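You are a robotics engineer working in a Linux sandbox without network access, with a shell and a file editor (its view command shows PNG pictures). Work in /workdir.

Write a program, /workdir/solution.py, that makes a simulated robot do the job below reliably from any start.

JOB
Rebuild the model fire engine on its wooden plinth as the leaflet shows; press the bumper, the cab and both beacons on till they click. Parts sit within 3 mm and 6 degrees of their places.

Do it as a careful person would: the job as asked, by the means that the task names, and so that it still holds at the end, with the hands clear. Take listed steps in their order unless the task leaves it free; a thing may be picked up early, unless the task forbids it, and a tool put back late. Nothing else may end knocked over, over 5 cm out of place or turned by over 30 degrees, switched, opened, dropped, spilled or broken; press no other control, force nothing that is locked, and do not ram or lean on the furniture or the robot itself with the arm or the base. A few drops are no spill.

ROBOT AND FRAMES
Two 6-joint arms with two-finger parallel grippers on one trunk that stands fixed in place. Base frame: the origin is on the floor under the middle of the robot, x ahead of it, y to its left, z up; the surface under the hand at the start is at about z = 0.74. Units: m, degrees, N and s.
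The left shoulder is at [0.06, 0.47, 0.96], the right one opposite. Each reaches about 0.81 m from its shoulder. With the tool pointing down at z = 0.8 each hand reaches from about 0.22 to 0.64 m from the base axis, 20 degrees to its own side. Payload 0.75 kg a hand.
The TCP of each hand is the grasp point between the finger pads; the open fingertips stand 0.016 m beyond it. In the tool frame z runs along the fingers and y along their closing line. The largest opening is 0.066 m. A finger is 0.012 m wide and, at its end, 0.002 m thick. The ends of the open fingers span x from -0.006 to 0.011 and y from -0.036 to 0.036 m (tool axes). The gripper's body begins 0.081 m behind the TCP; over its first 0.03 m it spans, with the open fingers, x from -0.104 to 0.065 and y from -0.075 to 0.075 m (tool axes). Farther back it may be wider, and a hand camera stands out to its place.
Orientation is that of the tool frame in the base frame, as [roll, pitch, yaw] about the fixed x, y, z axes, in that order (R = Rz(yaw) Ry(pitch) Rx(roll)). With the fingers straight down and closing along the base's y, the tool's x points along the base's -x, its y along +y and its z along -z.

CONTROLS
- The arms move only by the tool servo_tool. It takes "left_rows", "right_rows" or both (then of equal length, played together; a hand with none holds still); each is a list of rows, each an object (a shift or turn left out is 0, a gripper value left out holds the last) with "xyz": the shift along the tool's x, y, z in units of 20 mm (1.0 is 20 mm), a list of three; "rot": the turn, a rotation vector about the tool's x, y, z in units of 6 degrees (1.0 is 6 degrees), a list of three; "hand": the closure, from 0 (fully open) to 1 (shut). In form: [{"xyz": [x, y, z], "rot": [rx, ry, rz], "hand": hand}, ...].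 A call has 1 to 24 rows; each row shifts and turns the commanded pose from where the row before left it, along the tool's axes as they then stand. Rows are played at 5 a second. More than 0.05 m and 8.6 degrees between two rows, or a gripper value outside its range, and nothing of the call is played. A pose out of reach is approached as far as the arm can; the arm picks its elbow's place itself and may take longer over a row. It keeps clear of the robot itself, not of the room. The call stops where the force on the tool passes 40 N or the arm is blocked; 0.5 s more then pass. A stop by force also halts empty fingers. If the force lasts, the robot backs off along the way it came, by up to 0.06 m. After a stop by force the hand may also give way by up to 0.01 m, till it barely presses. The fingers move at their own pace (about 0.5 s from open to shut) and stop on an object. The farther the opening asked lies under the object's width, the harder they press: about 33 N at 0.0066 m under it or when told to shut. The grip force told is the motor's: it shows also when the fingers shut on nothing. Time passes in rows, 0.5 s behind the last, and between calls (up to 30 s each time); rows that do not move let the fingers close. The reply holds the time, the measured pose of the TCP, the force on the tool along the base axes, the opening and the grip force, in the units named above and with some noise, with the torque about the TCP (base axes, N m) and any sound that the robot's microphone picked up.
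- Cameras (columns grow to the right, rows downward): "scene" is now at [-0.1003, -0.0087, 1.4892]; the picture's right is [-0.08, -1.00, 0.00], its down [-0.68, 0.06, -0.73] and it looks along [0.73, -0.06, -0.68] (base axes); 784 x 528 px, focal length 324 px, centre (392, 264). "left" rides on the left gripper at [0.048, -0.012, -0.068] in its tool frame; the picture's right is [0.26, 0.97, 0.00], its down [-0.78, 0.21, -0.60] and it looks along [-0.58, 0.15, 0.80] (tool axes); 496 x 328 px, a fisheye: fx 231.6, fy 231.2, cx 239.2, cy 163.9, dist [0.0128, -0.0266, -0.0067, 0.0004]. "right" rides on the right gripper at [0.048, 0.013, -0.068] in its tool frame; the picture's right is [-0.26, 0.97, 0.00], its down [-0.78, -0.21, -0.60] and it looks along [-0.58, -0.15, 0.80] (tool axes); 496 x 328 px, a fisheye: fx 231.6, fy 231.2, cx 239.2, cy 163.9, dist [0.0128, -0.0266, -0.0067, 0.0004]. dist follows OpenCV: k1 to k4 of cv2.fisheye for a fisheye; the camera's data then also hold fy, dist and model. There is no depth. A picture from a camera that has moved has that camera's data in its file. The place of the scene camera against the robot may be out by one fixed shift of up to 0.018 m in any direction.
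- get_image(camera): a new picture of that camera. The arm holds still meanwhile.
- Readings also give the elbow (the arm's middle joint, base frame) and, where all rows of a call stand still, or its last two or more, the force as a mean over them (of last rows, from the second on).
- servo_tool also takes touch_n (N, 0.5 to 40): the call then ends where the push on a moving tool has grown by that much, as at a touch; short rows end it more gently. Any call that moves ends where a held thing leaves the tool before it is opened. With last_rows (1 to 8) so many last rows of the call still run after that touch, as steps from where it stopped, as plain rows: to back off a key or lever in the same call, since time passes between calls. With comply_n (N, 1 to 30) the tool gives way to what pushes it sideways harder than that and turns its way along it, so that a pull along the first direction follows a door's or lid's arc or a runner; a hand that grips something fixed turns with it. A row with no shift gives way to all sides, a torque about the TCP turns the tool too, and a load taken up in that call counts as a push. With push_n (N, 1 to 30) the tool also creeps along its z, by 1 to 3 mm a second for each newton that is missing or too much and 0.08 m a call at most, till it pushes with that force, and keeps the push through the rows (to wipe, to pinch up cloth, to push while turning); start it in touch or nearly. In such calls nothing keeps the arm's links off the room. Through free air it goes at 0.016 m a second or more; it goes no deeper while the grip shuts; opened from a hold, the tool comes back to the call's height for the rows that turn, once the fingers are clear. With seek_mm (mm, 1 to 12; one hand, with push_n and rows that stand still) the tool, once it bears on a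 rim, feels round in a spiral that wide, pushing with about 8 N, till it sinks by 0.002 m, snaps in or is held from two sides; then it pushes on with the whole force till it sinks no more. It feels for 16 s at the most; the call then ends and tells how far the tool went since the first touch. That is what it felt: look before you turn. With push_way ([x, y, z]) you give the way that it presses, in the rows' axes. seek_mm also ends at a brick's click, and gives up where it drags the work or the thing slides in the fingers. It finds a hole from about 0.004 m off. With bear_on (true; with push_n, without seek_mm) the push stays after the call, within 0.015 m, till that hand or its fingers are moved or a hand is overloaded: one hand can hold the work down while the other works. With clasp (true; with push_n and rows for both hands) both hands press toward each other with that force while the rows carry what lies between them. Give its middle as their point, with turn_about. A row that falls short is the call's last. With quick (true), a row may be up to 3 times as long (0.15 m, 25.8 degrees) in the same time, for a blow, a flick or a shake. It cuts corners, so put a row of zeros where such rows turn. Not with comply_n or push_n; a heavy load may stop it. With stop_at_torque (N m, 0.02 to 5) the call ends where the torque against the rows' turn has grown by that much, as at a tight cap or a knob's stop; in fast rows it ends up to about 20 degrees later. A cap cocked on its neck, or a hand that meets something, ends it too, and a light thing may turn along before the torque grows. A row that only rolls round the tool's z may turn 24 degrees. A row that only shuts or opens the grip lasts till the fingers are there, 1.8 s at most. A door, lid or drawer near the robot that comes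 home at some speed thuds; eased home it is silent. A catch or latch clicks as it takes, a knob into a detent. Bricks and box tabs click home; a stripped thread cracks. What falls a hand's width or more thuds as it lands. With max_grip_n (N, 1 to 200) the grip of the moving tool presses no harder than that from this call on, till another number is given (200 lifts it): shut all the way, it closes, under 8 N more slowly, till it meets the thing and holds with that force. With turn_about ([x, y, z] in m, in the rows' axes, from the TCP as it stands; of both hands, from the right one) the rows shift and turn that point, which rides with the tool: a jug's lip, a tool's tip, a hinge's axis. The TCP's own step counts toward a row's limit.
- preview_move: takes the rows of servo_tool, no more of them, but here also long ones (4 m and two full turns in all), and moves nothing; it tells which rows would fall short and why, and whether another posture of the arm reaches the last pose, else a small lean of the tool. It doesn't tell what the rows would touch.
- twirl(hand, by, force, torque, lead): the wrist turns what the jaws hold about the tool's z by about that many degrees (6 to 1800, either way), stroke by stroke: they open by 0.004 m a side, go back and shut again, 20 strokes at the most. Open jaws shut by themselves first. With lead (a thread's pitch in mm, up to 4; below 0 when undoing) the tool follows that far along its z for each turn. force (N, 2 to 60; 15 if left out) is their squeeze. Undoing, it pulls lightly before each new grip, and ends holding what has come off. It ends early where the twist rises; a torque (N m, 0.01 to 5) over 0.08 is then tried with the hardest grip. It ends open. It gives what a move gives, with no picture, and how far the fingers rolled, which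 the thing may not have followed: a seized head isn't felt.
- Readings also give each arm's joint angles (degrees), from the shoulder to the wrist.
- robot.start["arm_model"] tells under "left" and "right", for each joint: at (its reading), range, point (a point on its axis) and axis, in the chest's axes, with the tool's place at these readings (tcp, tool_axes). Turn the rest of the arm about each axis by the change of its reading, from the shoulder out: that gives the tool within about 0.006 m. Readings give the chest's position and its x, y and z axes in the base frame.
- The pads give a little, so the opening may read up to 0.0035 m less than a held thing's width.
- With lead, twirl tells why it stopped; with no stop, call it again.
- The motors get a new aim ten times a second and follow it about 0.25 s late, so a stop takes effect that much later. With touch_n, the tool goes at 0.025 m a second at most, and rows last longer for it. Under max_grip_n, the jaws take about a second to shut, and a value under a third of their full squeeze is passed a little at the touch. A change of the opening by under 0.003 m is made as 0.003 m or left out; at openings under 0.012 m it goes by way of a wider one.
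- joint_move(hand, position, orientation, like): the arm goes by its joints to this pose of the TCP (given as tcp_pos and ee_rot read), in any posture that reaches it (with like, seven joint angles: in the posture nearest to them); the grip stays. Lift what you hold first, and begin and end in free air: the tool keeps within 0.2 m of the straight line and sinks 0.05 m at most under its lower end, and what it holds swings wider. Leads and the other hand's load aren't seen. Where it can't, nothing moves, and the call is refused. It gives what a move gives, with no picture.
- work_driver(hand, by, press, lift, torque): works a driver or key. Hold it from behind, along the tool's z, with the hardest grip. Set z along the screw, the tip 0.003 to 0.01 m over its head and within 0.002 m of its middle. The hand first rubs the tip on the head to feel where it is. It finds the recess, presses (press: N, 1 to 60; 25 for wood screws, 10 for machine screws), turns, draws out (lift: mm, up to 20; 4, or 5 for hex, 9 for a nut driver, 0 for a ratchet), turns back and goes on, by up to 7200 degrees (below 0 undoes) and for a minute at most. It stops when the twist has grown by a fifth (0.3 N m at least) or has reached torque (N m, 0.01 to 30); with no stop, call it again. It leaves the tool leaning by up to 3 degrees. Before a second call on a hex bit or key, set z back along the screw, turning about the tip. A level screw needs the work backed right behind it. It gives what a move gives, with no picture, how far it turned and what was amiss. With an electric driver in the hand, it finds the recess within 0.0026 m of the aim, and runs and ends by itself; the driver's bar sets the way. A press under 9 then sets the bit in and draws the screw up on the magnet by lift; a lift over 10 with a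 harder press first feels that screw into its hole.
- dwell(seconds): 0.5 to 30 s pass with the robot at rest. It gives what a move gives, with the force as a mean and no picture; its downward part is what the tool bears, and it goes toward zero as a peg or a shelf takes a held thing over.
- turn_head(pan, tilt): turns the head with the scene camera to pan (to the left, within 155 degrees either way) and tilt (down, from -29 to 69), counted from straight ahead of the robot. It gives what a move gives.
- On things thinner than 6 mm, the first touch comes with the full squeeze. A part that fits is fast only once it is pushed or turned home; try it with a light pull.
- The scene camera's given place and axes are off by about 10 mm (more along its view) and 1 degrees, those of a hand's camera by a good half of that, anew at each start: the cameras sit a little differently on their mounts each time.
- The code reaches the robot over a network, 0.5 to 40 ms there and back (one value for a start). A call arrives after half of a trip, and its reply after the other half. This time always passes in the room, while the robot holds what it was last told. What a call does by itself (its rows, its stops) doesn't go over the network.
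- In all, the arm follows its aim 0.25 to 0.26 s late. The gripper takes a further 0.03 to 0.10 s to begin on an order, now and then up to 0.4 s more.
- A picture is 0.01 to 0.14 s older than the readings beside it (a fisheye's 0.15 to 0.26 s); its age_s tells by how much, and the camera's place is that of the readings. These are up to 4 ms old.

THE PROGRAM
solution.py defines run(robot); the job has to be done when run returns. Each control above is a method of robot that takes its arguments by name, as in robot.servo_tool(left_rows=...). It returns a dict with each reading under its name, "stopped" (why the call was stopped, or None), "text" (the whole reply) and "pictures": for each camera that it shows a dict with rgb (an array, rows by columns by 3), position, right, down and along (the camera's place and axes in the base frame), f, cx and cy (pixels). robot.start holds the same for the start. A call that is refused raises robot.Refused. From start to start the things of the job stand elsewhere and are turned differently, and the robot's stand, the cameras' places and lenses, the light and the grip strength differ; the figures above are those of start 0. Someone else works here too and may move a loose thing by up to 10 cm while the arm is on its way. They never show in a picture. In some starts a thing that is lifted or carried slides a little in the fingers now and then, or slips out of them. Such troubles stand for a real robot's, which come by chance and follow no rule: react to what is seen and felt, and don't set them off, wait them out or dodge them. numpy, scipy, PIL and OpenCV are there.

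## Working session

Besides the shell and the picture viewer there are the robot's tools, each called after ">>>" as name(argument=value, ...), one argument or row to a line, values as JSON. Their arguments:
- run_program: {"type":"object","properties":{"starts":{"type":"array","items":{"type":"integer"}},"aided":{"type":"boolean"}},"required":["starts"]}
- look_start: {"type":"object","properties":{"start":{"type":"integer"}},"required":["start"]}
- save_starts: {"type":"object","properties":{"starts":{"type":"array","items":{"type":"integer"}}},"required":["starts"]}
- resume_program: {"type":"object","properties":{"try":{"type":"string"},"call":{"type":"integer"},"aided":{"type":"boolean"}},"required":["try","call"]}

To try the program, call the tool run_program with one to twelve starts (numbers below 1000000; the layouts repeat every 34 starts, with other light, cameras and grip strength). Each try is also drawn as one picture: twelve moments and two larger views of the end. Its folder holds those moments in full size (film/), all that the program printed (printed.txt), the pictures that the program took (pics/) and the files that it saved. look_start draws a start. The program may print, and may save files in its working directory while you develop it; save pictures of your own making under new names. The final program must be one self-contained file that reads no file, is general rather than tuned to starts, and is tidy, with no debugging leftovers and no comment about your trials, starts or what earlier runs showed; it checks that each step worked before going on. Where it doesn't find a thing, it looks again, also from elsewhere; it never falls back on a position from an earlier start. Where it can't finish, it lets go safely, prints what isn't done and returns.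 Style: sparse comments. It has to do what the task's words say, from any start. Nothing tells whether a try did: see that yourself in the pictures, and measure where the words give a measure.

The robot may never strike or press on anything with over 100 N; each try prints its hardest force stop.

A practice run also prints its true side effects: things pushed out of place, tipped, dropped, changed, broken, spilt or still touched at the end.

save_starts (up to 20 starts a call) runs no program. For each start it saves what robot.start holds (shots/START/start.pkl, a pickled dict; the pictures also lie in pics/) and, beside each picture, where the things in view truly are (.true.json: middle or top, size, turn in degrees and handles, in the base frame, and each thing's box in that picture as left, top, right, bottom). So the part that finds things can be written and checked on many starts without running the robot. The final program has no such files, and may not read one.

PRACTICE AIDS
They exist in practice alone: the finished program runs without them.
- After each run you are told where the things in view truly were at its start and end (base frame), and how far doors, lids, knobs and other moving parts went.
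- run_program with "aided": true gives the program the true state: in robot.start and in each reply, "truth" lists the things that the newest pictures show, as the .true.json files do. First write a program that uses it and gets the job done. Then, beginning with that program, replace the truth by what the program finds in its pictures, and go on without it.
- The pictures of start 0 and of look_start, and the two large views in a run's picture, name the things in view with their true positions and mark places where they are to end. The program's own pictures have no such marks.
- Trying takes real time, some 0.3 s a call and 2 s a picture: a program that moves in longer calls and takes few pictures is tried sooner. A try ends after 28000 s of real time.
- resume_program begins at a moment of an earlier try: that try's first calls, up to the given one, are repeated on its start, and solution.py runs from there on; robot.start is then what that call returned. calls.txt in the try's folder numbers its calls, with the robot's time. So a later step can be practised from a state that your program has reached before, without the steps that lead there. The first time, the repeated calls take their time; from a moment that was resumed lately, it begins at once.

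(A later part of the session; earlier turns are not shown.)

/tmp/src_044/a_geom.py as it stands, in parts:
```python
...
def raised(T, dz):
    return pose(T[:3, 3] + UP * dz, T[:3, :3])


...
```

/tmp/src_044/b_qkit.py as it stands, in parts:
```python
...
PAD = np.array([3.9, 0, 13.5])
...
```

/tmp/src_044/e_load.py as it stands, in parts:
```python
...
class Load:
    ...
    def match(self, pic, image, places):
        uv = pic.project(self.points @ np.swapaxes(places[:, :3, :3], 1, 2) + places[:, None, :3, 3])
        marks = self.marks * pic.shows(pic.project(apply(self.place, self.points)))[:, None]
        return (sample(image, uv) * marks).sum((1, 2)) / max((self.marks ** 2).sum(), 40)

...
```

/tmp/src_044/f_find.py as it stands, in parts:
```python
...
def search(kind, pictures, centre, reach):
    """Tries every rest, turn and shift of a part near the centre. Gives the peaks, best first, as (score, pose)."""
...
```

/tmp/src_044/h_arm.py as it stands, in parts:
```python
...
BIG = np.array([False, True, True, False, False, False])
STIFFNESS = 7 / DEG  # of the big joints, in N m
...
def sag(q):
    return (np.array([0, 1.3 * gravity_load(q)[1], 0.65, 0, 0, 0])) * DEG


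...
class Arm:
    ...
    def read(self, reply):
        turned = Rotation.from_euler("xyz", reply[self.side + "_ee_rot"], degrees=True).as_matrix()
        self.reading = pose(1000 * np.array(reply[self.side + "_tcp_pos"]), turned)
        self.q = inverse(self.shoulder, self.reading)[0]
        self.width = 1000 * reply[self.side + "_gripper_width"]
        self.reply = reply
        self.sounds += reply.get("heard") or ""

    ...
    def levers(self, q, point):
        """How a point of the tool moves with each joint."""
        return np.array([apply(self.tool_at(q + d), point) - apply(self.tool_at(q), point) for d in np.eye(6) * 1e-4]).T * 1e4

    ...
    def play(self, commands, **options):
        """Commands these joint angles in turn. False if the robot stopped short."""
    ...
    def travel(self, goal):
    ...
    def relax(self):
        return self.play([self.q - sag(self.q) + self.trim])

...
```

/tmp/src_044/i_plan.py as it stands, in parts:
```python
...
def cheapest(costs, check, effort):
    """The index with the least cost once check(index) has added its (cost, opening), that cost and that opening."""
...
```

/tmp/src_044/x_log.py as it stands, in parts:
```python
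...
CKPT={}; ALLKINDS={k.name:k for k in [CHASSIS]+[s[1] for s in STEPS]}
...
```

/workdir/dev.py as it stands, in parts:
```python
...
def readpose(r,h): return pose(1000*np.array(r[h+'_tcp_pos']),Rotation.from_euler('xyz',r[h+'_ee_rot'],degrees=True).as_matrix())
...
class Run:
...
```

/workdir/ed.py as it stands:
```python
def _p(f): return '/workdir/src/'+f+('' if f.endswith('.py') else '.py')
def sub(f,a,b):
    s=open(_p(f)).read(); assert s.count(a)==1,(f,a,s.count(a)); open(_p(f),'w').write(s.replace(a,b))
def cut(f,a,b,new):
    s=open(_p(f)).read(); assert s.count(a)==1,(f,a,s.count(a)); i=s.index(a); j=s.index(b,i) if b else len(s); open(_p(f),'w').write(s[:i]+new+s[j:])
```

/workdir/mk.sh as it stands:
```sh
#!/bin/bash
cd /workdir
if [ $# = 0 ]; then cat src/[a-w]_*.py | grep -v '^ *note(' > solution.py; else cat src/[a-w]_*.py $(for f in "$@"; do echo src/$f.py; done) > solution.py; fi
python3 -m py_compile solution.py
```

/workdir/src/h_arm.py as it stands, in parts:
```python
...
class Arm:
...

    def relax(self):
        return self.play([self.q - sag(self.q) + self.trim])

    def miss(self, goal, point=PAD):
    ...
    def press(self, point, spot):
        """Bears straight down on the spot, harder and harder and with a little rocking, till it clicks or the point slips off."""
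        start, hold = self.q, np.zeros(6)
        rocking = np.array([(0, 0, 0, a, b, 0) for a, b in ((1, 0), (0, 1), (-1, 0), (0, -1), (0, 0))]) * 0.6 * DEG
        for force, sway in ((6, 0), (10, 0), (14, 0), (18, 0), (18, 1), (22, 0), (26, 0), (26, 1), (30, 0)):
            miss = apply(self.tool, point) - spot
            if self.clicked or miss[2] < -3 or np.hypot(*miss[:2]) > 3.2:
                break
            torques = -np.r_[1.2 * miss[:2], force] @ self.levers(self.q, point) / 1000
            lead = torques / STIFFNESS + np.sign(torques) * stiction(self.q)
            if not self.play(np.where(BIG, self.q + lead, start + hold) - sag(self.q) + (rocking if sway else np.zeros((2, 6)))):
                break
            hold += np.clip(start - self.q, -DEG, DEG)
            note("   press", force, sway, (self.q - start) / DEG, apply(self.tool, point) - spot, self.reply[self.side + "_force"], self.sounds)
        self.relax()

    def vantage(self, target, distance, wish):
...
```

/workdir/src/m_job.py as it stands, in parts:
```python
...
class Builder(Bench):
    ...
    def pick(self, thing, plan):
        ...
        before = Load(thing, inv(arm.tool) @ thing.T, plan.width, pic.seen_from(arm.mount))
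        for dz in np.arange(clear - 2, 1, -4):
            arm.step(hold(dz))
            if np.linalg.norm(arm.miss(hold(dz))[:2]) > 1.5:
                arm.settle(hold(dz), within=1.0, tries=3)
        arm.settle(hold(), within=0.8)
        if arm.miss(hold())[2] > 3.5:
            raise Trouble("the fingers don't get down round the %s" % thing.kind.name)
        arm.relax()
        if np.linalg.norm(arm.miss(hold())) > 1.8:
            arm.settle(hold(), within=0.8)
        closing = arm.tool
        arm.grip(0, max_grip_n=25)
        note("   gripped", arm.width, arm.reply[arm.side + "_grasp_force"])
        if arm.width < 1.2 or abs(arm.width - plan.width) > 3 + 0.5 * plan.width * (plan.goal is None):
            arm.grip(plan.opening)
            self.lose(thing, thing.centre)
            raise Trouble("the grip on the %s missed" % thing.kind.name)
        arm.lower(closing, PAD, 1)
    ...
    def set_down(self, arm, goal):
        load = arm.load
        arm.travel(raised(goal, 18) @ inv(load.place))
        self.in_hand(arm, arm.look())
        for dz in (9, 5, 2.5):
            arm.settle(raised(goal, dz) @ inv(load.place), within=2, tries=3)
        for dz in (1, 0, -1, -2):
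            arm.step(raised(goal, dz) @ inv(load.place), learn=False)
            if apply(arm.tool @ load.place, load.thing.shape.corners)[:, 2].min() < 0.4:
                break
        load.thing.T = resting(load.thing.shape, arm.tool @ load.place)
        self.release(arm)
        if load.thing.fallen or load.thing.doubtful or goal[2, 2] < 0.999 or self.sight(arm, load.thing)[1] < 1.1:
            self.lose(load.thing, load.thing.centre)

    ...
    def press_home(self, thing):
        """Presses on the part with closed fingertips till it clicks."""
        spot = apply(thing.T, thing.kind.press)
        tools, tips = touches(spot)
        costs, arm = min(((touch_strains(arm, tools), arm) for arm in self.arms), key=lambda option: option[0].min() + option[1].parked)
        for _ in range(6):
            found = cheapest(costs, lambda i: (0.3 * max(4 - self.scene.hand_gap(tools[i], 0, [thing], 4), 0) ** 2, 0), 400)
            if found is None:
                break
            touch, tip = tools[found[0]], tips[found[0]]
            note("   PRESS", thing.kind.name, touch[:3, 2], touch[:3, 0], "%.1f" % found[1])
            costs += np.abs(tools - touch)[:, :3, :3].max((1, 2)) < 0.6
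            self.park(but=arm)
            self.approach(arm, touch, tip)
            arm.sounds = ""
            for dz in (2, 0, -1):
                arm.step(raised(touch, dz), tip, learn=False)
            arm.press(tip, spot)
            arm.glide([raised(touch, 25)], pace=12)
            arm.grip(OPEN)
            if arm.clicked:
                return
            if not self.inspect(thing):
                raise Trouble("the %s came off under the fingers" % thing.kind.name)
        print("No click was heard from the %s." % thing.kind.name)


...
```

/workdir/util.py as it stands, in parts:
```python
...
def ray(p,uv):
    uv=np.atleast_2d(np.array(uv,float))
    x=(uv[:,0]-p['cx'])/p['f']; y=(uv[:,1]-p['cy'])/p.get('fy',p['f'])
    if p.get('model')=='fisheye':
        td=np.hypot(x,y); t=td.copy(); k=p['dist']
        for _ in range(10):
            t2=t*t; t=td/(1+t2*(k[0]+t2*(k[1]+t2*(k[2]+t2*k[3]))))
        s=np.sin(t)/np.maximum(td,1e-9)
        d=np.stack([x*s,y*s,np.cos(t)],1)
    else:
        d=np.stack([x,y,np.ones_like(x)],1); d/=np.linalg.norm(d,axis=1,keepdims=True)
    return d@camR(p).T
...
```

```bash
cd /workdir && cat > /tmp/sn2.py <<'EOF'
from dev import *
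for d,a in (('045_start216',646),('045_start217',744),('045_start219',642),('045_start220',888),('044_start209',987),('045_start218',655),('045_start218',707)):
    r=Run(d); print(d)
    for i in range(a-2,a+4):
        m,kw,x=r.log[i]; k=[k for k in kw if 'rows' in k]
        if not k: continue
        s=k[0][:-5]; rows=kw[k[0]]; R=readpose(x,s)[:3,:3]
        print('  ',i+1,'cmd',(R@sum(np.array(w.get('xyz',[0,0,0]))*20. for w in rows)).round(1),'rot',(6*sum(np.array(w.get('rot',[0,0,0]))*1. for w in rows)).round(1),'hand' if 'hand' in rows[0] else '','pos',np.array(x[s+'_tcp_pos'])*1000,'F',x[s+'_force'],x.get('heard') or '',x['stopped'] or '')
EOF
./py /tmp/sn2.py; sed -n '/^\[64[0-9]\]/,/^\[83[0-9]\]/p' runs/045_start216/notes.txt | grep -v "down\|settle\|watch\|follow" | cut -c1-170 | head -40
```

```text
045_start216
   645 cmd [-1.1  1.  -5. ] rot [ 0.1  0.6 -0.2]  pos [516.4  90.1 857.5] F [-4.6, 4.3, 13.9]  
   646 cmd [-2.3  1.8 -7.4] rot [ 0.1  1.  -0.2]  pos [516.4  90.1 857.1] F [-6.4, 5.0, 17.8] snap 
   647 cmd [ 7.4 -5.2 31.8] rot [-0.7 -3.7  0.6]  pos [516.1  90.  857.1] F [-3.5, 2.0, -1.0]  
   648 cmd [-0.3 -0.1 -0. ] rot [-0.2  0.1  0.1]  pos [516.2  90.  857.8] F [-2.9, 1.8, -0.3] pop 
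   649 cmd [0. 0. 0.] rot [0. 0. 0.] hand pos [516.4  89.9 857.9] F [9.0, -7.4, 0.3]  
   650 cmd [ 1.7 -1.4 13.9] rot [-0.2 -1.   0.2]  pos [516.   90.9 860.3] F [1.9, -0.9, -4.7]  
045_start217
   743 cmd [ 1.7 -1.5 -4.1] rot [-0.2 -0.3  0.2]  pos [530.4  73.5 858.3] F [-13.2, 10.9, 14.7]  
   744 cmd [ 0.7 -0.4 -6.2] rot [ 0.3 -0.  -0. ]  pos [531.   73.  856.8] F [-12.8, 10.2, 20.1] snap 
   745 cmd [ 1.5 -3.6 30.3] rot [-0.6 -2.  -0.2]  pos [530.5  72.9 857.8] F [-3.9, 4.0, 0.9] pop 
   746 cmd [-0.5 -0.1  1. ] rot [0.  0.1 0. ]  pos [530.3  73.  858.2] F [-10.6, 10.5, -2.4]  
   747 cmd [0. 0. 0.] rot [0. 0. 0.] hand pos [530.3  72.6 858.3] F [-1.8, 3.4, -1.9]  
   748 cmd [ 2.7  0.2 14.1] rot [-0.1 -0.8 -0.2]  pos [531.1  71.5 865.5] F [-4.8, 3.7, -4.8]  
045_start219
   641 cmd [-0.9  1.2 -4.4] rot [-0.1  0.4  0.1]  pos [478.6  77.9 857.1] F [3.0, -2.9, 24.2]  
   642 cmd [ 0.6 -0.3  0. ] rot [-0.1 -0.2  0.1]  pos [478.6  77.8 856.9] F [-5.0, 3.9, 23.9] snap 
   643 cmd [ 5.9 -4.6 33.9] rot [ 0.1 -3.4 -0.3]  pos [478.3  78.4 858. ] F [-9.7, 9.1, -3.5] pop 
   644 cmd [-0.3  0.6  1.1] rot [-0.1  0.1 -0. ]  pos [478.3  78.3 858.3] F [4.0, -3.3, 0.9]  
   645 cmd [0. 0. 0.] rot [0. 0. 0.] hand pos [478.   79.4 858.2] F [-5.8, 6.1, -1.7]  
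   646 cmd [ 0.9 -3.3 13.2] rot [-0.  -1.1  0.3]  pos [477.6  79.4 859.1] F [-1.3, 1.2, -6.3]  
045_start220
   887 cmd [-1.2  1.4 -5.3] rot [ 0.1 -0.6  0. ]  pos [507.9  61.1 855.7] F [-9.4, 9.6, 13.8]  
   888 cmd [-0.8  0.9 -5. ] rot [ 0.2 -0.4  0. ]  pos [508.   60.9 855.1] F [-7.1, 7.8, 15.9] snap 
   889 cmd [ 6.  -7.3 31.2] rot [-1.5  3.1 -0.5]  pos [508.   61.2 856.5] F [-7.3, 7.4, -1.9] pop 
   890 cmd [0.  0.3 1.4] rot [ 0.1 -0.2 -0.2]  pos [507.9  61.2 856.9] F [-6.2, 8.1, -1.8]  
   891 cmd [0. 0. 0.] rot [0. 0. 0.] hand pos [507.5  59.9 857.7] F [4.4, -4.3, -0.4]  
   892 cmd [ 2.7 -0.2 13.8] rot [-0.3  0.8 -0.1]  pos [507.2  60.5 857.9] F [6.4, -6.3, -6.8]  
044_start209
   986 cmd [-2.2 -1.5 -4.8] rot [0.  0.8 0.1]  pos [ 537.1 -156.6  856.7] F [-2.7, -2.8, 14.1]  
   987 cmd [-0.7 -0.4 -0.9] rot [-0.   0.3 -0.5]  pos [ 537.1 -156.4  856.3] F [-0.4, -0.2, 12.8] snap 
   988 cmd [ 8.   4.7 26.2] rot [ 0.1 -3.3  0.2]  pos [ 536.9 -156.3  856.7] F [7.3, 5.1, 3.1]  
   989 cmd [-0.2  0.1  0.4] rot [0.1 0.  0. ]  pos [ 536.9 -156.3  856.8] F [6.0, 3.4, 1.3]  
   990 cmd [0. 0. 0.] rot [0. 0. 0.] hand pos [ 537.  -157.   857.2] F [3.1, 1.6, 0.3] pop 
   991 cmd [ 1.7  1.7 12.5] rot [-0.1 -0.9  0.2]  pos [ 534.2 -157.9  857.3] F [-0.9, -0.3, -6.1]  
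045_start218
   654 cmd [-2.   1.9 -4.9] rot [0.1 0.8 0. ]  pos [492.6  81.1 857.5] F [3.7, -3.1, 15.7]  
   655 cmd [-0.3  0.2 -0.2] rot [ 0.1  0.1 -0.1]  pos [492.4  81.1 856.3] F [3.3, -3.4, 14.4] snap 
   656 cmd [ 7.2 -6.5 25.6] rot [-0.3 -3.6 -0.4]  pos [492.4  81.1 856.1] F [4.8, -5.1, 3.1]  
   657 cmd [-0.  -0.  -0.2] rot [-0.   0.  -0.1]  pos [492.4  81.1 856.1] F [5.4, -5.0, 2.0]  
   658 cmd [0. 0. 0.] rot [0. 0. 0.] hand pos [492.4  81.1 856.1] F [0.2, -1.1, 0.9]  
   659 cmd [ 1.8 -1.5 12.8] rot [-0.1 -1.  -0.2]  pos [491.2  81.6 855.7] F [5.2, -3.6, -4.8]  
045_start218
   706 cmd [-1.1  0.7 -5.2] rot [0.2 0.6 0.2]  pos [523.3  81.8 855.3] F [4.8, -2.5, 15.4]  
   707 cmd [-2.4  1.7 -5.3] rot [-0.   0.9  0. ]  pos [523.1  81.8 855.1] F [2.1, 0.2, 14.9] snap 
   708 cmd [12.4 -9.2 41.5] rot [-0.7 -6.  -0.3]  pos [523.1  81.7 855.2] F [-0.1, 0.1, -1.8]  
   709 cmd [-0.  -0.1  0.1] rot [-0.1 -0.  -0. ]  pos [523.1  81.7 855.2] F [-9.1, 8.2, -2.1]  
   710 cmd [0. 0. 0.] rot [0. 0. 0.] hand pos [522.6  81.2 855.7] F [-2.6, 2.5, -1.6]  
   711 cmd [ 2.9 -0.  13.5] rot [-0.2 -0.9 -0.2]  pos [522.2  81.7 855.6] F [7.7, -6.4, -6.4]  
[643]    press 6 0 [-0.01  0.    0.02  0.   -0.02 -0.01] [ 0.42 -1.02  1.02] [-8.8, 6.3, 9.3] 
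[644]    press 10 0 [ 0.    0.04 -0.02 -0.03 -0.01  0.11] [ 0.51 -1.01  0.81] [-8.3, 5.6, 12.6] 
[645]    press 14 0 [ 0.01  0.25  0.   -0.05 -0.24  0.16] [ 0.78 -1.14 -1.3 ] [-4.6, 4.3, 13.9] 
[646]    >> servo_tool None ['heard: snap']
[646]    press 18 0 [-0.08  0.3  -0.04  0.28 -0.22 -0.3 ] [ 0.85 -1.11 -1.62] [-6.4, 5.0, 17.8] snap
[648]    >> servo_tool None ['heard: pop']
[658]    SITS beacon 82 0.10 -0.01 1.38 0.01 0.09 -0.00 lead 0.59 there 0.50
[658]    RESULT beacon 82 True TRUTH [-0.5 -0.3  1.5] yaw -70 tilt 0/0
[658] CKPT press beacon
[658]    PRESS beacon [ 0.24 -0.2  -0.95] [-0.81 -0.58 -0.08] 1.6
[677]    press 6 0 [-0.05  0.26 -0.12 -0.03 -0.24 -0.02] [ 1.87 -2.59  0.37] [-7.9, 6.0, 5.5] 
[678]    press 10 0 [-0.22  0.59 -0.32  0.05 -0.39 -0.31] [ 1.65 -4.35 -1.71] [-2.7, 1.2, 6.6] 
[684]    SITS beacon 84 0.05 0.09 1.19 -0.08 0.05 0.00 lead 0.66 there 0.53
[684]    RESULT beacon 84 True TRUTH [-0.5 -0.3  1.5] yaw -72 tilt 0/0
[684]    PRESS beacon [ 0.24 -0.2  -0.95] [ 0.43  0.9  -0.08] 1.6
[703]    press 6 0 [-0.    0.01  0.03 -0.01 -0.14  0.11] [ 1.85 -0.81  2.22] [-6.3, 4.2, 8.5] 
[704]    press 10 0 [ 0.01  0.16 -0.14  0.12 -0.19  0.07] [ 2.78 -0.93  1.87] [1.1, -0.6, 10.5] 
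[705]    press 14 0 [ 0.03  0.27 -0.27  0.17 -0.04  0.18] [ 3.   -0.59  1.37] [-3.4, 2.7, 12.4] 
[706]    press 18 0 [ 0.04  0.25 -0.17  0.12 -0.16  0.  ] [ 2.86 -0.6   1.05] [-8.3, 6.9, 16.2] 
[707]    press 18 1 [ 0.04  0.33 -0.37  0.17  0.04 -0.22] [ 3.04 -0.56  1.15] [-6.5, 4.8, 15.7] 
[708]    press 22 0 [ 0.13  0.34 -0.36 -0.2  -0.03 -0.01] [ 3.06 -0.79  1.03] [2.0, -0.3, 21.9] 
[709]    press 26 0 [ 0.12  0.39 -0.45 -0.18  0.15  0.18] [ 2.89 -0.65  0.93] [-10.2, 8.7, 21.1] 
[710]    press 26 1 [ 0.03  0.56 -0.5   0.01 -0.15  0.03] [ 3.41 -1.64 -0.19] [3.2, -1.2, 25.5] 
[716]    SITS beacon 86 0.10 -0.04 1.35 0.04 0.09 -0.00 lead 0.63 there 0.52
[716]    RESULT beacon 86 True TRUTH [-0.5 -0.3  1.5] yaw -79 tilt 0/0
[716]    PRESS beacon [ 0.24 -0.2  -0.95] [-0.95  0.15 -0.27] 1.6
[734]    press 6 0 [-0.    0.05 -0.04  0.   -0.   -0.  ] [ 1.08 -0.55  2.33] [-9.3, 6.7, 7.9] 
[735]    press 10 0 [ 0.    0.19 -0.19  0.05 -0.08 -0.  ] [ 1.79 -0.89  1.84] [-11.6, 8.3, 9.9] 
[736]    press 14 0 [-0.05  0.26 -0.3   0.1  -0.07 -0.18] [ 1.79 -1.41  1.65] [-9.8, 7.9, 13.6] 
[737]    press 18 0 [-0.11  0.21 -0.21  0.17 -0.2  -0.25] [ 1.61 -1.85  1.77] [1.0, -0.2, 19.3] 
[738]    press 18 1 [ 0.02  0.32 -0.41 -0.29  0.03  0.36] [ 1.61 -1.78  1.66] [-11.2, 7.5, 17.4] 
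[739]    press 22 0 [ 0.04  0.31 -0.37 -0.3  -0.07  0.09] [ 1.8  -1.85  1.67] [-2.1, 2.4, 21.6] 
[740]    press 26 0 [-0.11  0.4  -0.57  0.23  0.25 -0.14] [ 1.62 -1.51  1.57] [-6.7, 4.1, 24.2] 
[741]    press 26 1 [-0.03  0.48 -0.68 -0.06  0.    0.21] [ 2.58 -2.42  1.71] [-2.1, 1.0, 26.6] 
[747]    SITS beacon 88 0.07 0.08 1.26 -0.07 0.06 -0.00 lead 0.63 there 0.50
[747]    RESULT beacon 88 True TRUTH [-0.5 -0.3  1.5] yaw -78 tilt 0/0
[747]    PRESS beacon [ 0.24 -0.2  -0.95] [-0.31  0.91 -0.27] 1.6
[771]    press 6 0 [ 0.42  0.54  0.16  0.1  -0.18  0.07] [ 4.32  3.79 -4.35] [-8.6, 8.4, 4.1] 
[777]    SITS beacon 90 0.07 -0.04 1.22 0.02 0.07 -0.00 lead 0.53 there 0.48
[777]    RESULT beacon 90 True TRUTH [-0.5 -0.3  1.5] yaw -68 tilt 0/0
```

```bash
cd /workdir && cat > /tmp/sn3.py <<'EOF'
import glob,re,collections
C=collections.Counter(); P=collections.Counter()
for f in sorted(glob.glob('runs/0[34]*/notes.txt')):
    txt=open(f).read(); last=None; n=0
    for l in txt.split('\n'):
        if m:=re.match(r'\[\d+\] CKPT (.*)',l):
            if last and last.startswith('press'): P[last,n]+=1
            last=m[1]; n=0
        if ' PRESS ' in l: n+=1
        if m:=re.search(r"heard: ([^']*)",l):
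            C[m[1],last]+=1
            if 'pop' in m[1] and 'beacon' not in (last or ''): print(f,l[:100],last)
print(sorted(C.items(),key=str)); print(sorted(P.items()))
EOF
python3 /tmp/sn3.py
```

```text
[(('pop', 'left beacon'), 9), (('pop', 'right beacon'), 11), (('snap', 'left beacon'), 55), (('snap', 'press beacon'), 33), (('snap', 'press bumper'), 68), (('snap', 'press cab'), 61), (('snap', 'right beacon'), 53), (('thud', 'bell'), 2), (('thud', 'right beacon'), 1)]
[(('press beacon', 1), 29), (('press beacon', 2), 3), (('press beacon', 6), 1), (('press bumper', 1), 66), (('press bumper', 2), 2), (('press cab', 1), 53), (('press cab', 2), 7), (('press cab', 3), 1)]
```

```bash
cd /workdir && cat > /tmp/e3.py <<'EOF'
from ed import *
sub('h_arm',"""    def relax(self):
        return self.play([self.q - sag(self.q) + self.trim])
""","""    def relax(self, weight=0.0):
        \"\"\"Takes the strain off the joints, but for a downward push of so many newtons.\"\"\"
        lead = -weight * BIG * self.levers(self.q, PAD)[2] / 1000 / STIFFNESS
        return self.play([self.q - sag(self.q) + self.trim + lead])
""")
sub('h_arm',"""self.sounds)
        self.relax()
""","""self.sounds)
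        self.relax(6)
""")
sub('m_job',"""        arm.relax()
        tool, thing = arm.tool, arm.load.thing
""","""        arm.relax(5 * arm.clicked)  # the least pull would undo a click
        tool, thing = arm.tool, arm.load.thing
""")
sub('m_job',"""        for _ in range(6):
            found = cheapest(costs, lambda i: (0.3""","""        for _ in range(10):
            found = cheapest(costs, lambda i: (0.3""")
sub('m_job',"""        load = arm.load
        arm.travel(raised(goal, 18)""","""        load, arm.sounds = arm.load, ""
        arm.travel(raised(goal, 18)""")
EOF
./py /tmp/e3.py; ./mk.sh x_log; grep -n "sounds" src/[a-w]*.py | cut -c1-140
```

```text
src/h_arm.py:35:        self.sounds = ""
src/h_arm.py:48:        self.sounds += reply.get("heard") or ""
src/h_arm.py:59:        return self.sounds.endswith("snap")
src/h_arm.py:245:            note("   press", force, sway, (self.q - start) / DEG, apply(self.tool, point) - spot, self.reply[self.side + "_
src/m_job.py:218:        load, arm.sounds = arm.load, ""
src/m_job.py:264:        arm.sounds, self.built["chassis"].pictures = "", []
src/m_job.py:405:            arm.sounds = ""
```

>>> run_program(
  starts=[222,223,224,225,226,227],
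  aided=true,
)

```text
start 222: the program ran to its end; ended at 1447 s after 1198 calls; force stops 0; side effects: none; picture: runs/046_start222/film.png
truly, at the start (base frame, m): fire engine chassis middle [0.49, -0.065, 0.784], turned -89.0 degrees; headlight panel middle [0.621, 0.234, 0.749], turned 25.0 degrees; brass bell middle [0.527, 0.259, 0.756], turned -149.0 degrees; siren middle [0.549, 0.298, 0.758], turned -23.0 degrees; cab interior middle [0.287, 0.248, 0.765], turned -125.0 degrees; engine cover middle [0.407, 0.218, 0.761], turned -32.0 degrees; tool locker middle [0.549, -0.384, 0.755], turned 104.0 degrees; yellow ladder middle [0.496, -0.384, 0.755], turned 102.0 degrees; boom cradle middle [0.353, -0.438, 0.767], turned -2.0 degrees; boom turret middle [0.358, -0.361, 0.764], turned 132.0 degrees; main boom middle [0.381, -0.072, 0.758], turned -87.0 degrees; basket boom middle [0.311, -0.082, 0.754], turned -88.0 degrees; rescue basket middle [0.483, -0.475, 0.76], turned 131.0 degrees; front bumper middle [0.501, 0.197, 0.756], turned -93.0 degrees; fire engine cab middle [0.38, 0.343, 0.778], turned -33.0 degrees; amber beacon middle [0.347, 0.175, 0.755], turned 139.0 degrees
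truly, at the end (base frame, m): fire engine chassis middle [0.491, -0.066, 0.784], turned -89.0 degrees; headlight panel middle [0.489, 0.091, 0.8], turned -90.0 degrees; brass bell middle [0.519, 0.097, 0.799], turned -108.0 degrees; siren middle [0.459, 0.097, 0.8], turned -90.0 degrees; cab interior middle [0.489, 0.056, 0.801], turned -89.0 degrees; engine cover middle [0.491, -0.009, 0.809], turned -89.0 degrees; tool locker middle [0.463, -0.106, 0.819], turned -89.0 degrees; yellow ladder middle [0.519, -0.106, 0.819], turned -89.0 degrees; boom cradle middle [0.491, -0.04, 0.831], turned -89.0 degrees; boom turret middle [0.493, -0.196, 0.828], turned 91.0 degrees; main boom middle [0.492, -0.111, 0.848], turned -89.0 degrees; basket boom middle [0.492, -0.128, 0.858], turned -89.0 degrees; rescue basket middle [0.493, -0.228, 0.868], turned -89.0 degrees; front bumper middle [0.489, 0.098, 0.788], turned -90.0 degrees; fire engine cab middle [0.49, 0.047, 0.814], turned -90.0 degrees; amber beacon middle [0.506, 0.056, 0.845], turned 6.0 degrees
built 16 calls 1198 pictures 148 troubles []

start 223: the program ran to its end; ended at 1547 s after 1323 calls; force stops 0; side effects: none; picture: runs/046_start223/film.png
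truly, at the start (base frame, m): fire engine chassis middle [0.461, -0.081, 0.784], turned -90.0 degrees; headlight panel middle [0.534, 0.231, 0.757], turned -118.0 degrees; brass bell middle [0.439, 0.224, 0.756], turned 165.0 degrees; siren middle [0.668, 0.139, 0.75], turned 2.0 degrees; cab interior middle [0.519, 0.324, 0.765], turned -69.0 degrees; engine cover middle [0.361, 0.072, 0.761], turned -95.0 degrees; tool locker middle [0.529, -0.466, 0.755], turned -166.0 degrees; yellow ladder middle [0.571, -0.393, 0.752], turned -177.0 degrees; boom cradle middle [0.315, -0.105, 0.767], turned 179.0 degrees; boom turret middle [0.292, -0.312, 0.764], turned 52.0 degrees; main boom middle [0.351, -0.086, 0.758], turned -88.0 degrees; basket boom middle [0.276, -0.146, 0.754], turned 92.0 degrees; rescue basket middle [0.322, -0.507, 0.76], turned 109.0 degrees; front bumper middle [0.499, 0.168, 0.756], turned -74.0 degrees; fire engine cab middle [0.42, 0.334, 0.778], turned -40.0 degrees; amber beacon middle [0.262, 0.194, 0.755], turned -127.0 degrees
truly, at the end (base frame, m): fire engine chassis middle [0.461, -0.081, 0.784], turned -90.0 degrees; headlight panel middle [0.462, 0.076, 0.8], turned -90.0 degrees; siren middle [0.431, 0.082, 0.8], turned -90.0 degrees; cab interior middle [0.462, 0.04, 0.801], turned -90.0 degrees; engine cover middle [0.461, -0.024, 0.809], turned -90.0 degrees; tool locker middle [0.433, -0.121, 0.819], turned -90.0 degrees; boom cradle middle [0.461, -0.055, 0.831], turned 90.0 degrees; boom turret middle [0.461, -0.211, 0.828], turned 0.0 degrees; main boom middle [0.461, -0.126, 0.848], turned -90.0 degrees; basket boom middle [0.461, -0.144, 0.858], turned -90.0 degrees; rescue basket middle [0.462, -0.244, 0.868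], turned -89.0 degrees; front bumper middle [0.461, 0.083, 0.788], turned -90.0 degrees; fire engine cab middle [0.461, 0.032, 0.814], turned -90.0 degrees; amber beacon middle [0.477, 0.041, 0.845], turned -26.0 degrees; amber beacon middle [0.445, 0.041, 0.845], turned -23.0 degrees
built 16 calls 1323 pictures 153 troubles [' siren the siren lies otherwise than thought']

start 224: the program ran to its end; ended at 1667 s after 1379 calls; force stops 0; side effects: none; picture: runs/046_start224/film.png
truly, at the start (base frame, m): fire engine chassis middle [0.507, -0.035, 0.784], turned -91.0 degrees; headlight panel middle [0.553, 0.313, 0.757], turned 76.0 degrees; brass bell middle [0.575, 0.206, 0.756], turned 130.0 degrees; siren middle [0.567, 0.283, 0.758], turned -67.0 degrees; cab interior middle [0.37, 0.193, 0.765], turned 161.0 degrees; engine cover middle [0.286, 0.242, 0.761], turned -73.0 degrees; tool locker middle [0.581, -0.326, 0.755], turned 29.0 degrees; yellow ladder middle [0.484, -0.415, 0.755], turned 38.0 degrees; boom cradle middle [0.402, -0.346, 0.767], turned 45.0 degrees; boom turret middle [0.399, -0.267, 0.764], turned 61.0 degrees; main boom middle [0.396, -0.067, 0.758], turned -86.0 degrees; basket boom middle [0.327, -0.079, 0.754], turned -88.0 degrees; rescue basket middle [0.298, -0.348, 0.76], turned -146.0 degrees; front bumper middle [0.492, 0.318, 0.756], turned -178.0 degrees; fire engine cab middle [0.384, 0.283, 0.778], turned -146.0 degrees; amber beacon middle [0.361, -0.123, 0.755], turned 130.0 degrees
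truly, at the end (base frame, m): fire engine chassis middle [0.507, -0.035, 0.784], turned -91.0 degrees; headlight panel middle [0.509, 0.122, 0.8], turned -91.0 degrees; siren middle [0.479, 0.128, 0.8], turned -91.0 degrees; cab interior middle [0.509, 0.086, 0.801], turned -91.0 degrees; engine cover middle [0.507, 0.022, 0.809], turned -91.0 degrees; tool locker middle [0.478, -0.074, 0.819], turned 89.0 degrees; boom cradle middle [0.507, -0.009, 0.831], turned -91.0 degrees; boom turret middle [0.505, -0.165, 0.828], turned -1.0 degrees; main boom middle [0.506, -0.081, 0.848], turned -91.0 degrees; basket boom middle [0.506, -0.098, 0.858], turned -90.0 degrees; rescue basket middle [0.505, -0.198, 0.868], turned -91.0 degrees; front bumper middle [0.509, 0.129, 0.788], turned -91.0 degrees; fire engine cab middle [0.508, 0.077, 0.814], turned -91.0 degrees; amber beacon middle [0.525, 0.087, 0.845], turned 134.0 degrees; amber beacon middle [0.493, 0.087, 0.845], turned -72.0 degrees
built 16 calls 1379 pictures 166 troubles [' bumper things have been moved']

start 225: the program ran to its end; ended at 1867 s after 1511 calls; force stops 0; side effects: none; picture: runs/046_start225/film.png
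truly, at the start (base frame, m): fire engine chassis middle [0.461, -0.097, 0.784], turned -90.0 degrees; headlight panel middle [0.48, 0.291, 0.757], turned -3.0 degrees; brass bell middle [0.59, 0.211, 0.748], turned -117.0 degrees; siren middle [0.663, 0.214, 0.75], turned 61.0 degrees; cab interior middle [0.276, 0.205, 0.765], turned 179.0 degrees; engine cover middle [0.255, 0.149, 0.761], turned 33.0 degrees; tool locker middle [0.579, -0.425, 0.753], turned 171.0 degrees; yellow ladder middle [0.475, -0.38, 0.755], turned 116.0 degrees; boom cradle middle [0.404, -0.511, 0.767], turned -55.0 degrees; boom turret middle [0.374, -0.336, 0.764], turned 81.0 degrees; main boom middle [0.332, -0.094, 0.758], turned 66.0 degrees; basket boom middle [0.285, -0.411, 0.754], turned 102.0 degrees; rescue basket middle [0.279, -0.252, 0.76], turned -57.0 degrees; front bumper middle [0.452, 0.146, 0.756], turned -91.0 degrees; fire engine cab middle [0.307, 0.287, 0.778], turned -15.0 degrees; amber beacon middle [0.526, 0.302, 0.755], turned -142.0 degrees
truly, at the end (base frame, m): fire engine chassis middle [0.461, -0.097, 0.784], turned -90.0 degrees; headlight panel middle [0.462, 0.06, 0.8], turned -90.0 degrees; brass bell middle [0.492, 0.066, 0.799], turned -75.0 degrees; siren middle [0.432, 0.066, 0.8], turned -90.0 degrees; cab interior middle [0.462, 0.024, 0.801], turned -90.0 degrees; engine cover middle [0.461, -0.04, 0.809], turned -90.0 degrees; tool locker middle [0.434, -0.137, 0.819], turned -90.0 degrees; yellow ladder middle [0.489, -0.137, 0.819], turned -90.0 degrees; boom cradle middle [0.462, -0.071, 0.831], turned -90.0 degrees; boom turret middle [0.462, -0.227, 0.828], turned 90.0 degrees; main boom middle [0.462, -0.143, 0.848], turned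 -90.0 degrees; basket boom middle [0.462, -0.16, 0.858], turned -90.0 degrees; rescue basket middle [0.462, -0.26, 0.868], turned -89.0 degrees; front bumper middle [0.462, 0.067, 0.788], turned -90.0 degrees; fire engine cab middle [0.461, 0.015, 0.814], turned -90.0 degrees; amber beacon middle [0.477, 0.025, 0.845], turned -171.0 degrees
built 16 calls 1511 pictures 173 troubles [' cab the cab slipped out']

start 226: the program ran to its end; ended at 1521 s after 1258 calls; force stops 0; side effects: none; picture: runs/046_start226/film.png
truly, at the start (base frame, m): fire engine chassis middle [0.495, -0.054, 0.784], turned -89.0 degrees; headlight panel middle [0.501, 0.283, 0.757], turned 137.0 degrees; siren middle [0.485, 0.171, 0.758], turned -73.0 degrees; cab interior middle [0.334, 0.357, 0.765], turned -51.0 degrees; engine cover middle [0.305, 0.208, 0.761], turned -106.0 degrees; tool locker middle [0.662, -0.337, 0.747], turned 59.0 degrees; yellow ladder middle [0.486, -0.371, 0.755], turned -58.0 degrees; boom cradle middle [0.387, -0.351, 0.767], turned -70.0 degrees; boom turret middle [0.357, -0.294, 0.764], turned -52.0 degrees; main boom middle [0.369, -0.046, 0.758], turned 88.0 degrees; basket boom middle [0.315, -0.07, 0.754], turned -88.0 degrees; rescue basket middle [0.367, -0.413, 0.76], turned 27.0 degrees; front bumper middle [0.506, 0.209, 0.756], turned -93.0 degrees; fire engine cab middle [0.583, 0.344, 0.778], turned 66.0 degrees; amber beacon middle [0.366, 0.194, 0.755], turned -38.0 degrees; amber beacon middle [0.373, 0.254, 0.755], turned 133.0 degrees
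truly, at the end (base frame, m): fire engine chassis middle [0.495, -0.053, 0.784], turned -89.0 degrees; headlight panel middle [0.493, 0.104, 0.8], turned -89.0 degrees; brass bell middle [0.523, 0.11, 0.799], turned -12.0 degrees; siren middle [0.463, 0.109, 0.8], turned -90.0 degrees; cab interior middle [0.494, 0.068, 0.801], turned -90.0 degrees; engine cover middle [0.494, 0.004, 0.809], turned -89.0 degrees; tool locker middle [0.468, -0.093, 0.819], turned 91.0 degrees; yellow ladder middle [0.523, -0.093, 0.819], turned -89.0 degrees; boom cradle middle [0.495, -0.027, 0.831], turned -89.0 degrees; boom turret middle [0.497, -0.183, 0.828], turned -89.0 degrees; main boom middle [0.496, -0.098, 0.848], turned -89.0 degrees; basket boom middle [0.496, -0.115, 0.858], turned -89.0 degrees; rescue basket middle [0.498, -0.215, 0.868], turned 91.0 degrees; front bumper middle [0.493, 0.111, 0.788], turned -90.0 degrees; fire engine cab middle [0.494, 0.059, 0.814], turned -90.0 degrees; amber beacon middle [0.478, 0.068, 0.845], turned 10.0 degrees
built 16 calls 1258 pictures 154 troubles []

start 227: the program ran to its end; ended at 1611 s after 1327 calls; force stops 0; side effects: none; picture: runs/046_start227/film.png
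truly, at the start (base frame, m): fire engine chassis middle [0.501, -0.094, 0.784], turned -91.0 degrees; headlight panel middle [0.566, 0.277, 0.757], turned 87.0 degrees; siren middle [0.589, 0.199, 0.758], turned -91.0 degrees; cab interior middle [0.373, 0.355, 0.763], turned -177.0 degrees; engine cover middle [0.407, 0.096, 0.761], turned 131.0 degrees; tool locker middle [0.566, -0.394, 0.755], turned 133.0 degrees; yellow ladder middle [0.546, -0.485, 0.755], turned -8.0 degrees; boom cradle middle [0.449, -0.487, 0.767], turned 73.0 degrees; boom turret middle [0.335, -0.409, 0.764], turned -91.0 degrees; main boom middle [0.389, -0.136, 0.758], turned 76.0 degrees; basket boom middle [0.321, -0.107, 0.754], turned -90.0 degrees; rescue basket middle [0.316, -0.474, 0.76], turned 52.0 degrees; front bumper middle [0.691, 0.203, 0.748], turned -153.0 degrees; fire engine cab middle [0.437, 0.234, 0.778], turned -153.0 degrees; amber beacon middle [0.334, 0.193, 0.755], turned -82.0 degrees; amber beacon middle [0.282, 0.087, 0.755], turned 125.0 degrees
truly, at the end (base frame, m): fire engine chassis middle [0.501, -0.094, 0.784], turned -91.0 degrees; headlight panel middle [0.503, 0.063, 0.8], turned -90.0 degrees; brass bell middle [0.533, 0.068, 0.799], turned -153.0 degrees; siren middle [0.473, 0.069, 0.8], turned -93.0 degrees; cab interior middle [0.503, 0.027, 0.801], turned -91.0 degrees; engine cover middle [0.502, -0.037, 0.809], turned -91.0 degrees; tool locker middle [0.472, -0.134, 0.819], turned -91.0 degrees; yellow ladder middle [0.529, -0.134, 0.819], turned -91.0 degrees; boom cradle middle [0.501, -0.068, 0.831], turned -91.0 degrees; boom turret middle [0.499, -0.224, 0.828], turned -91.0 degrees; main boom middle [0.5, -0.139, 0.848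], turned -91.0 degrees; basket boom middle [0.5, -0.156, 0.858], turned -91.0 degrees; rescue basket middle [0.5, -0.256, 0.868], turned 89.0 degrees; front bumper middle [0.503, 0.07, 0.788], turned -91.0 degrees; fire engine cab middle [0.503, 0.018, 0.814], turned -91.0 degrees; amber beacon middle [0.519, 0.028, 0.845], turned 80.0 degrees
built 16 calls 1327 pictures 157 troubles []
```

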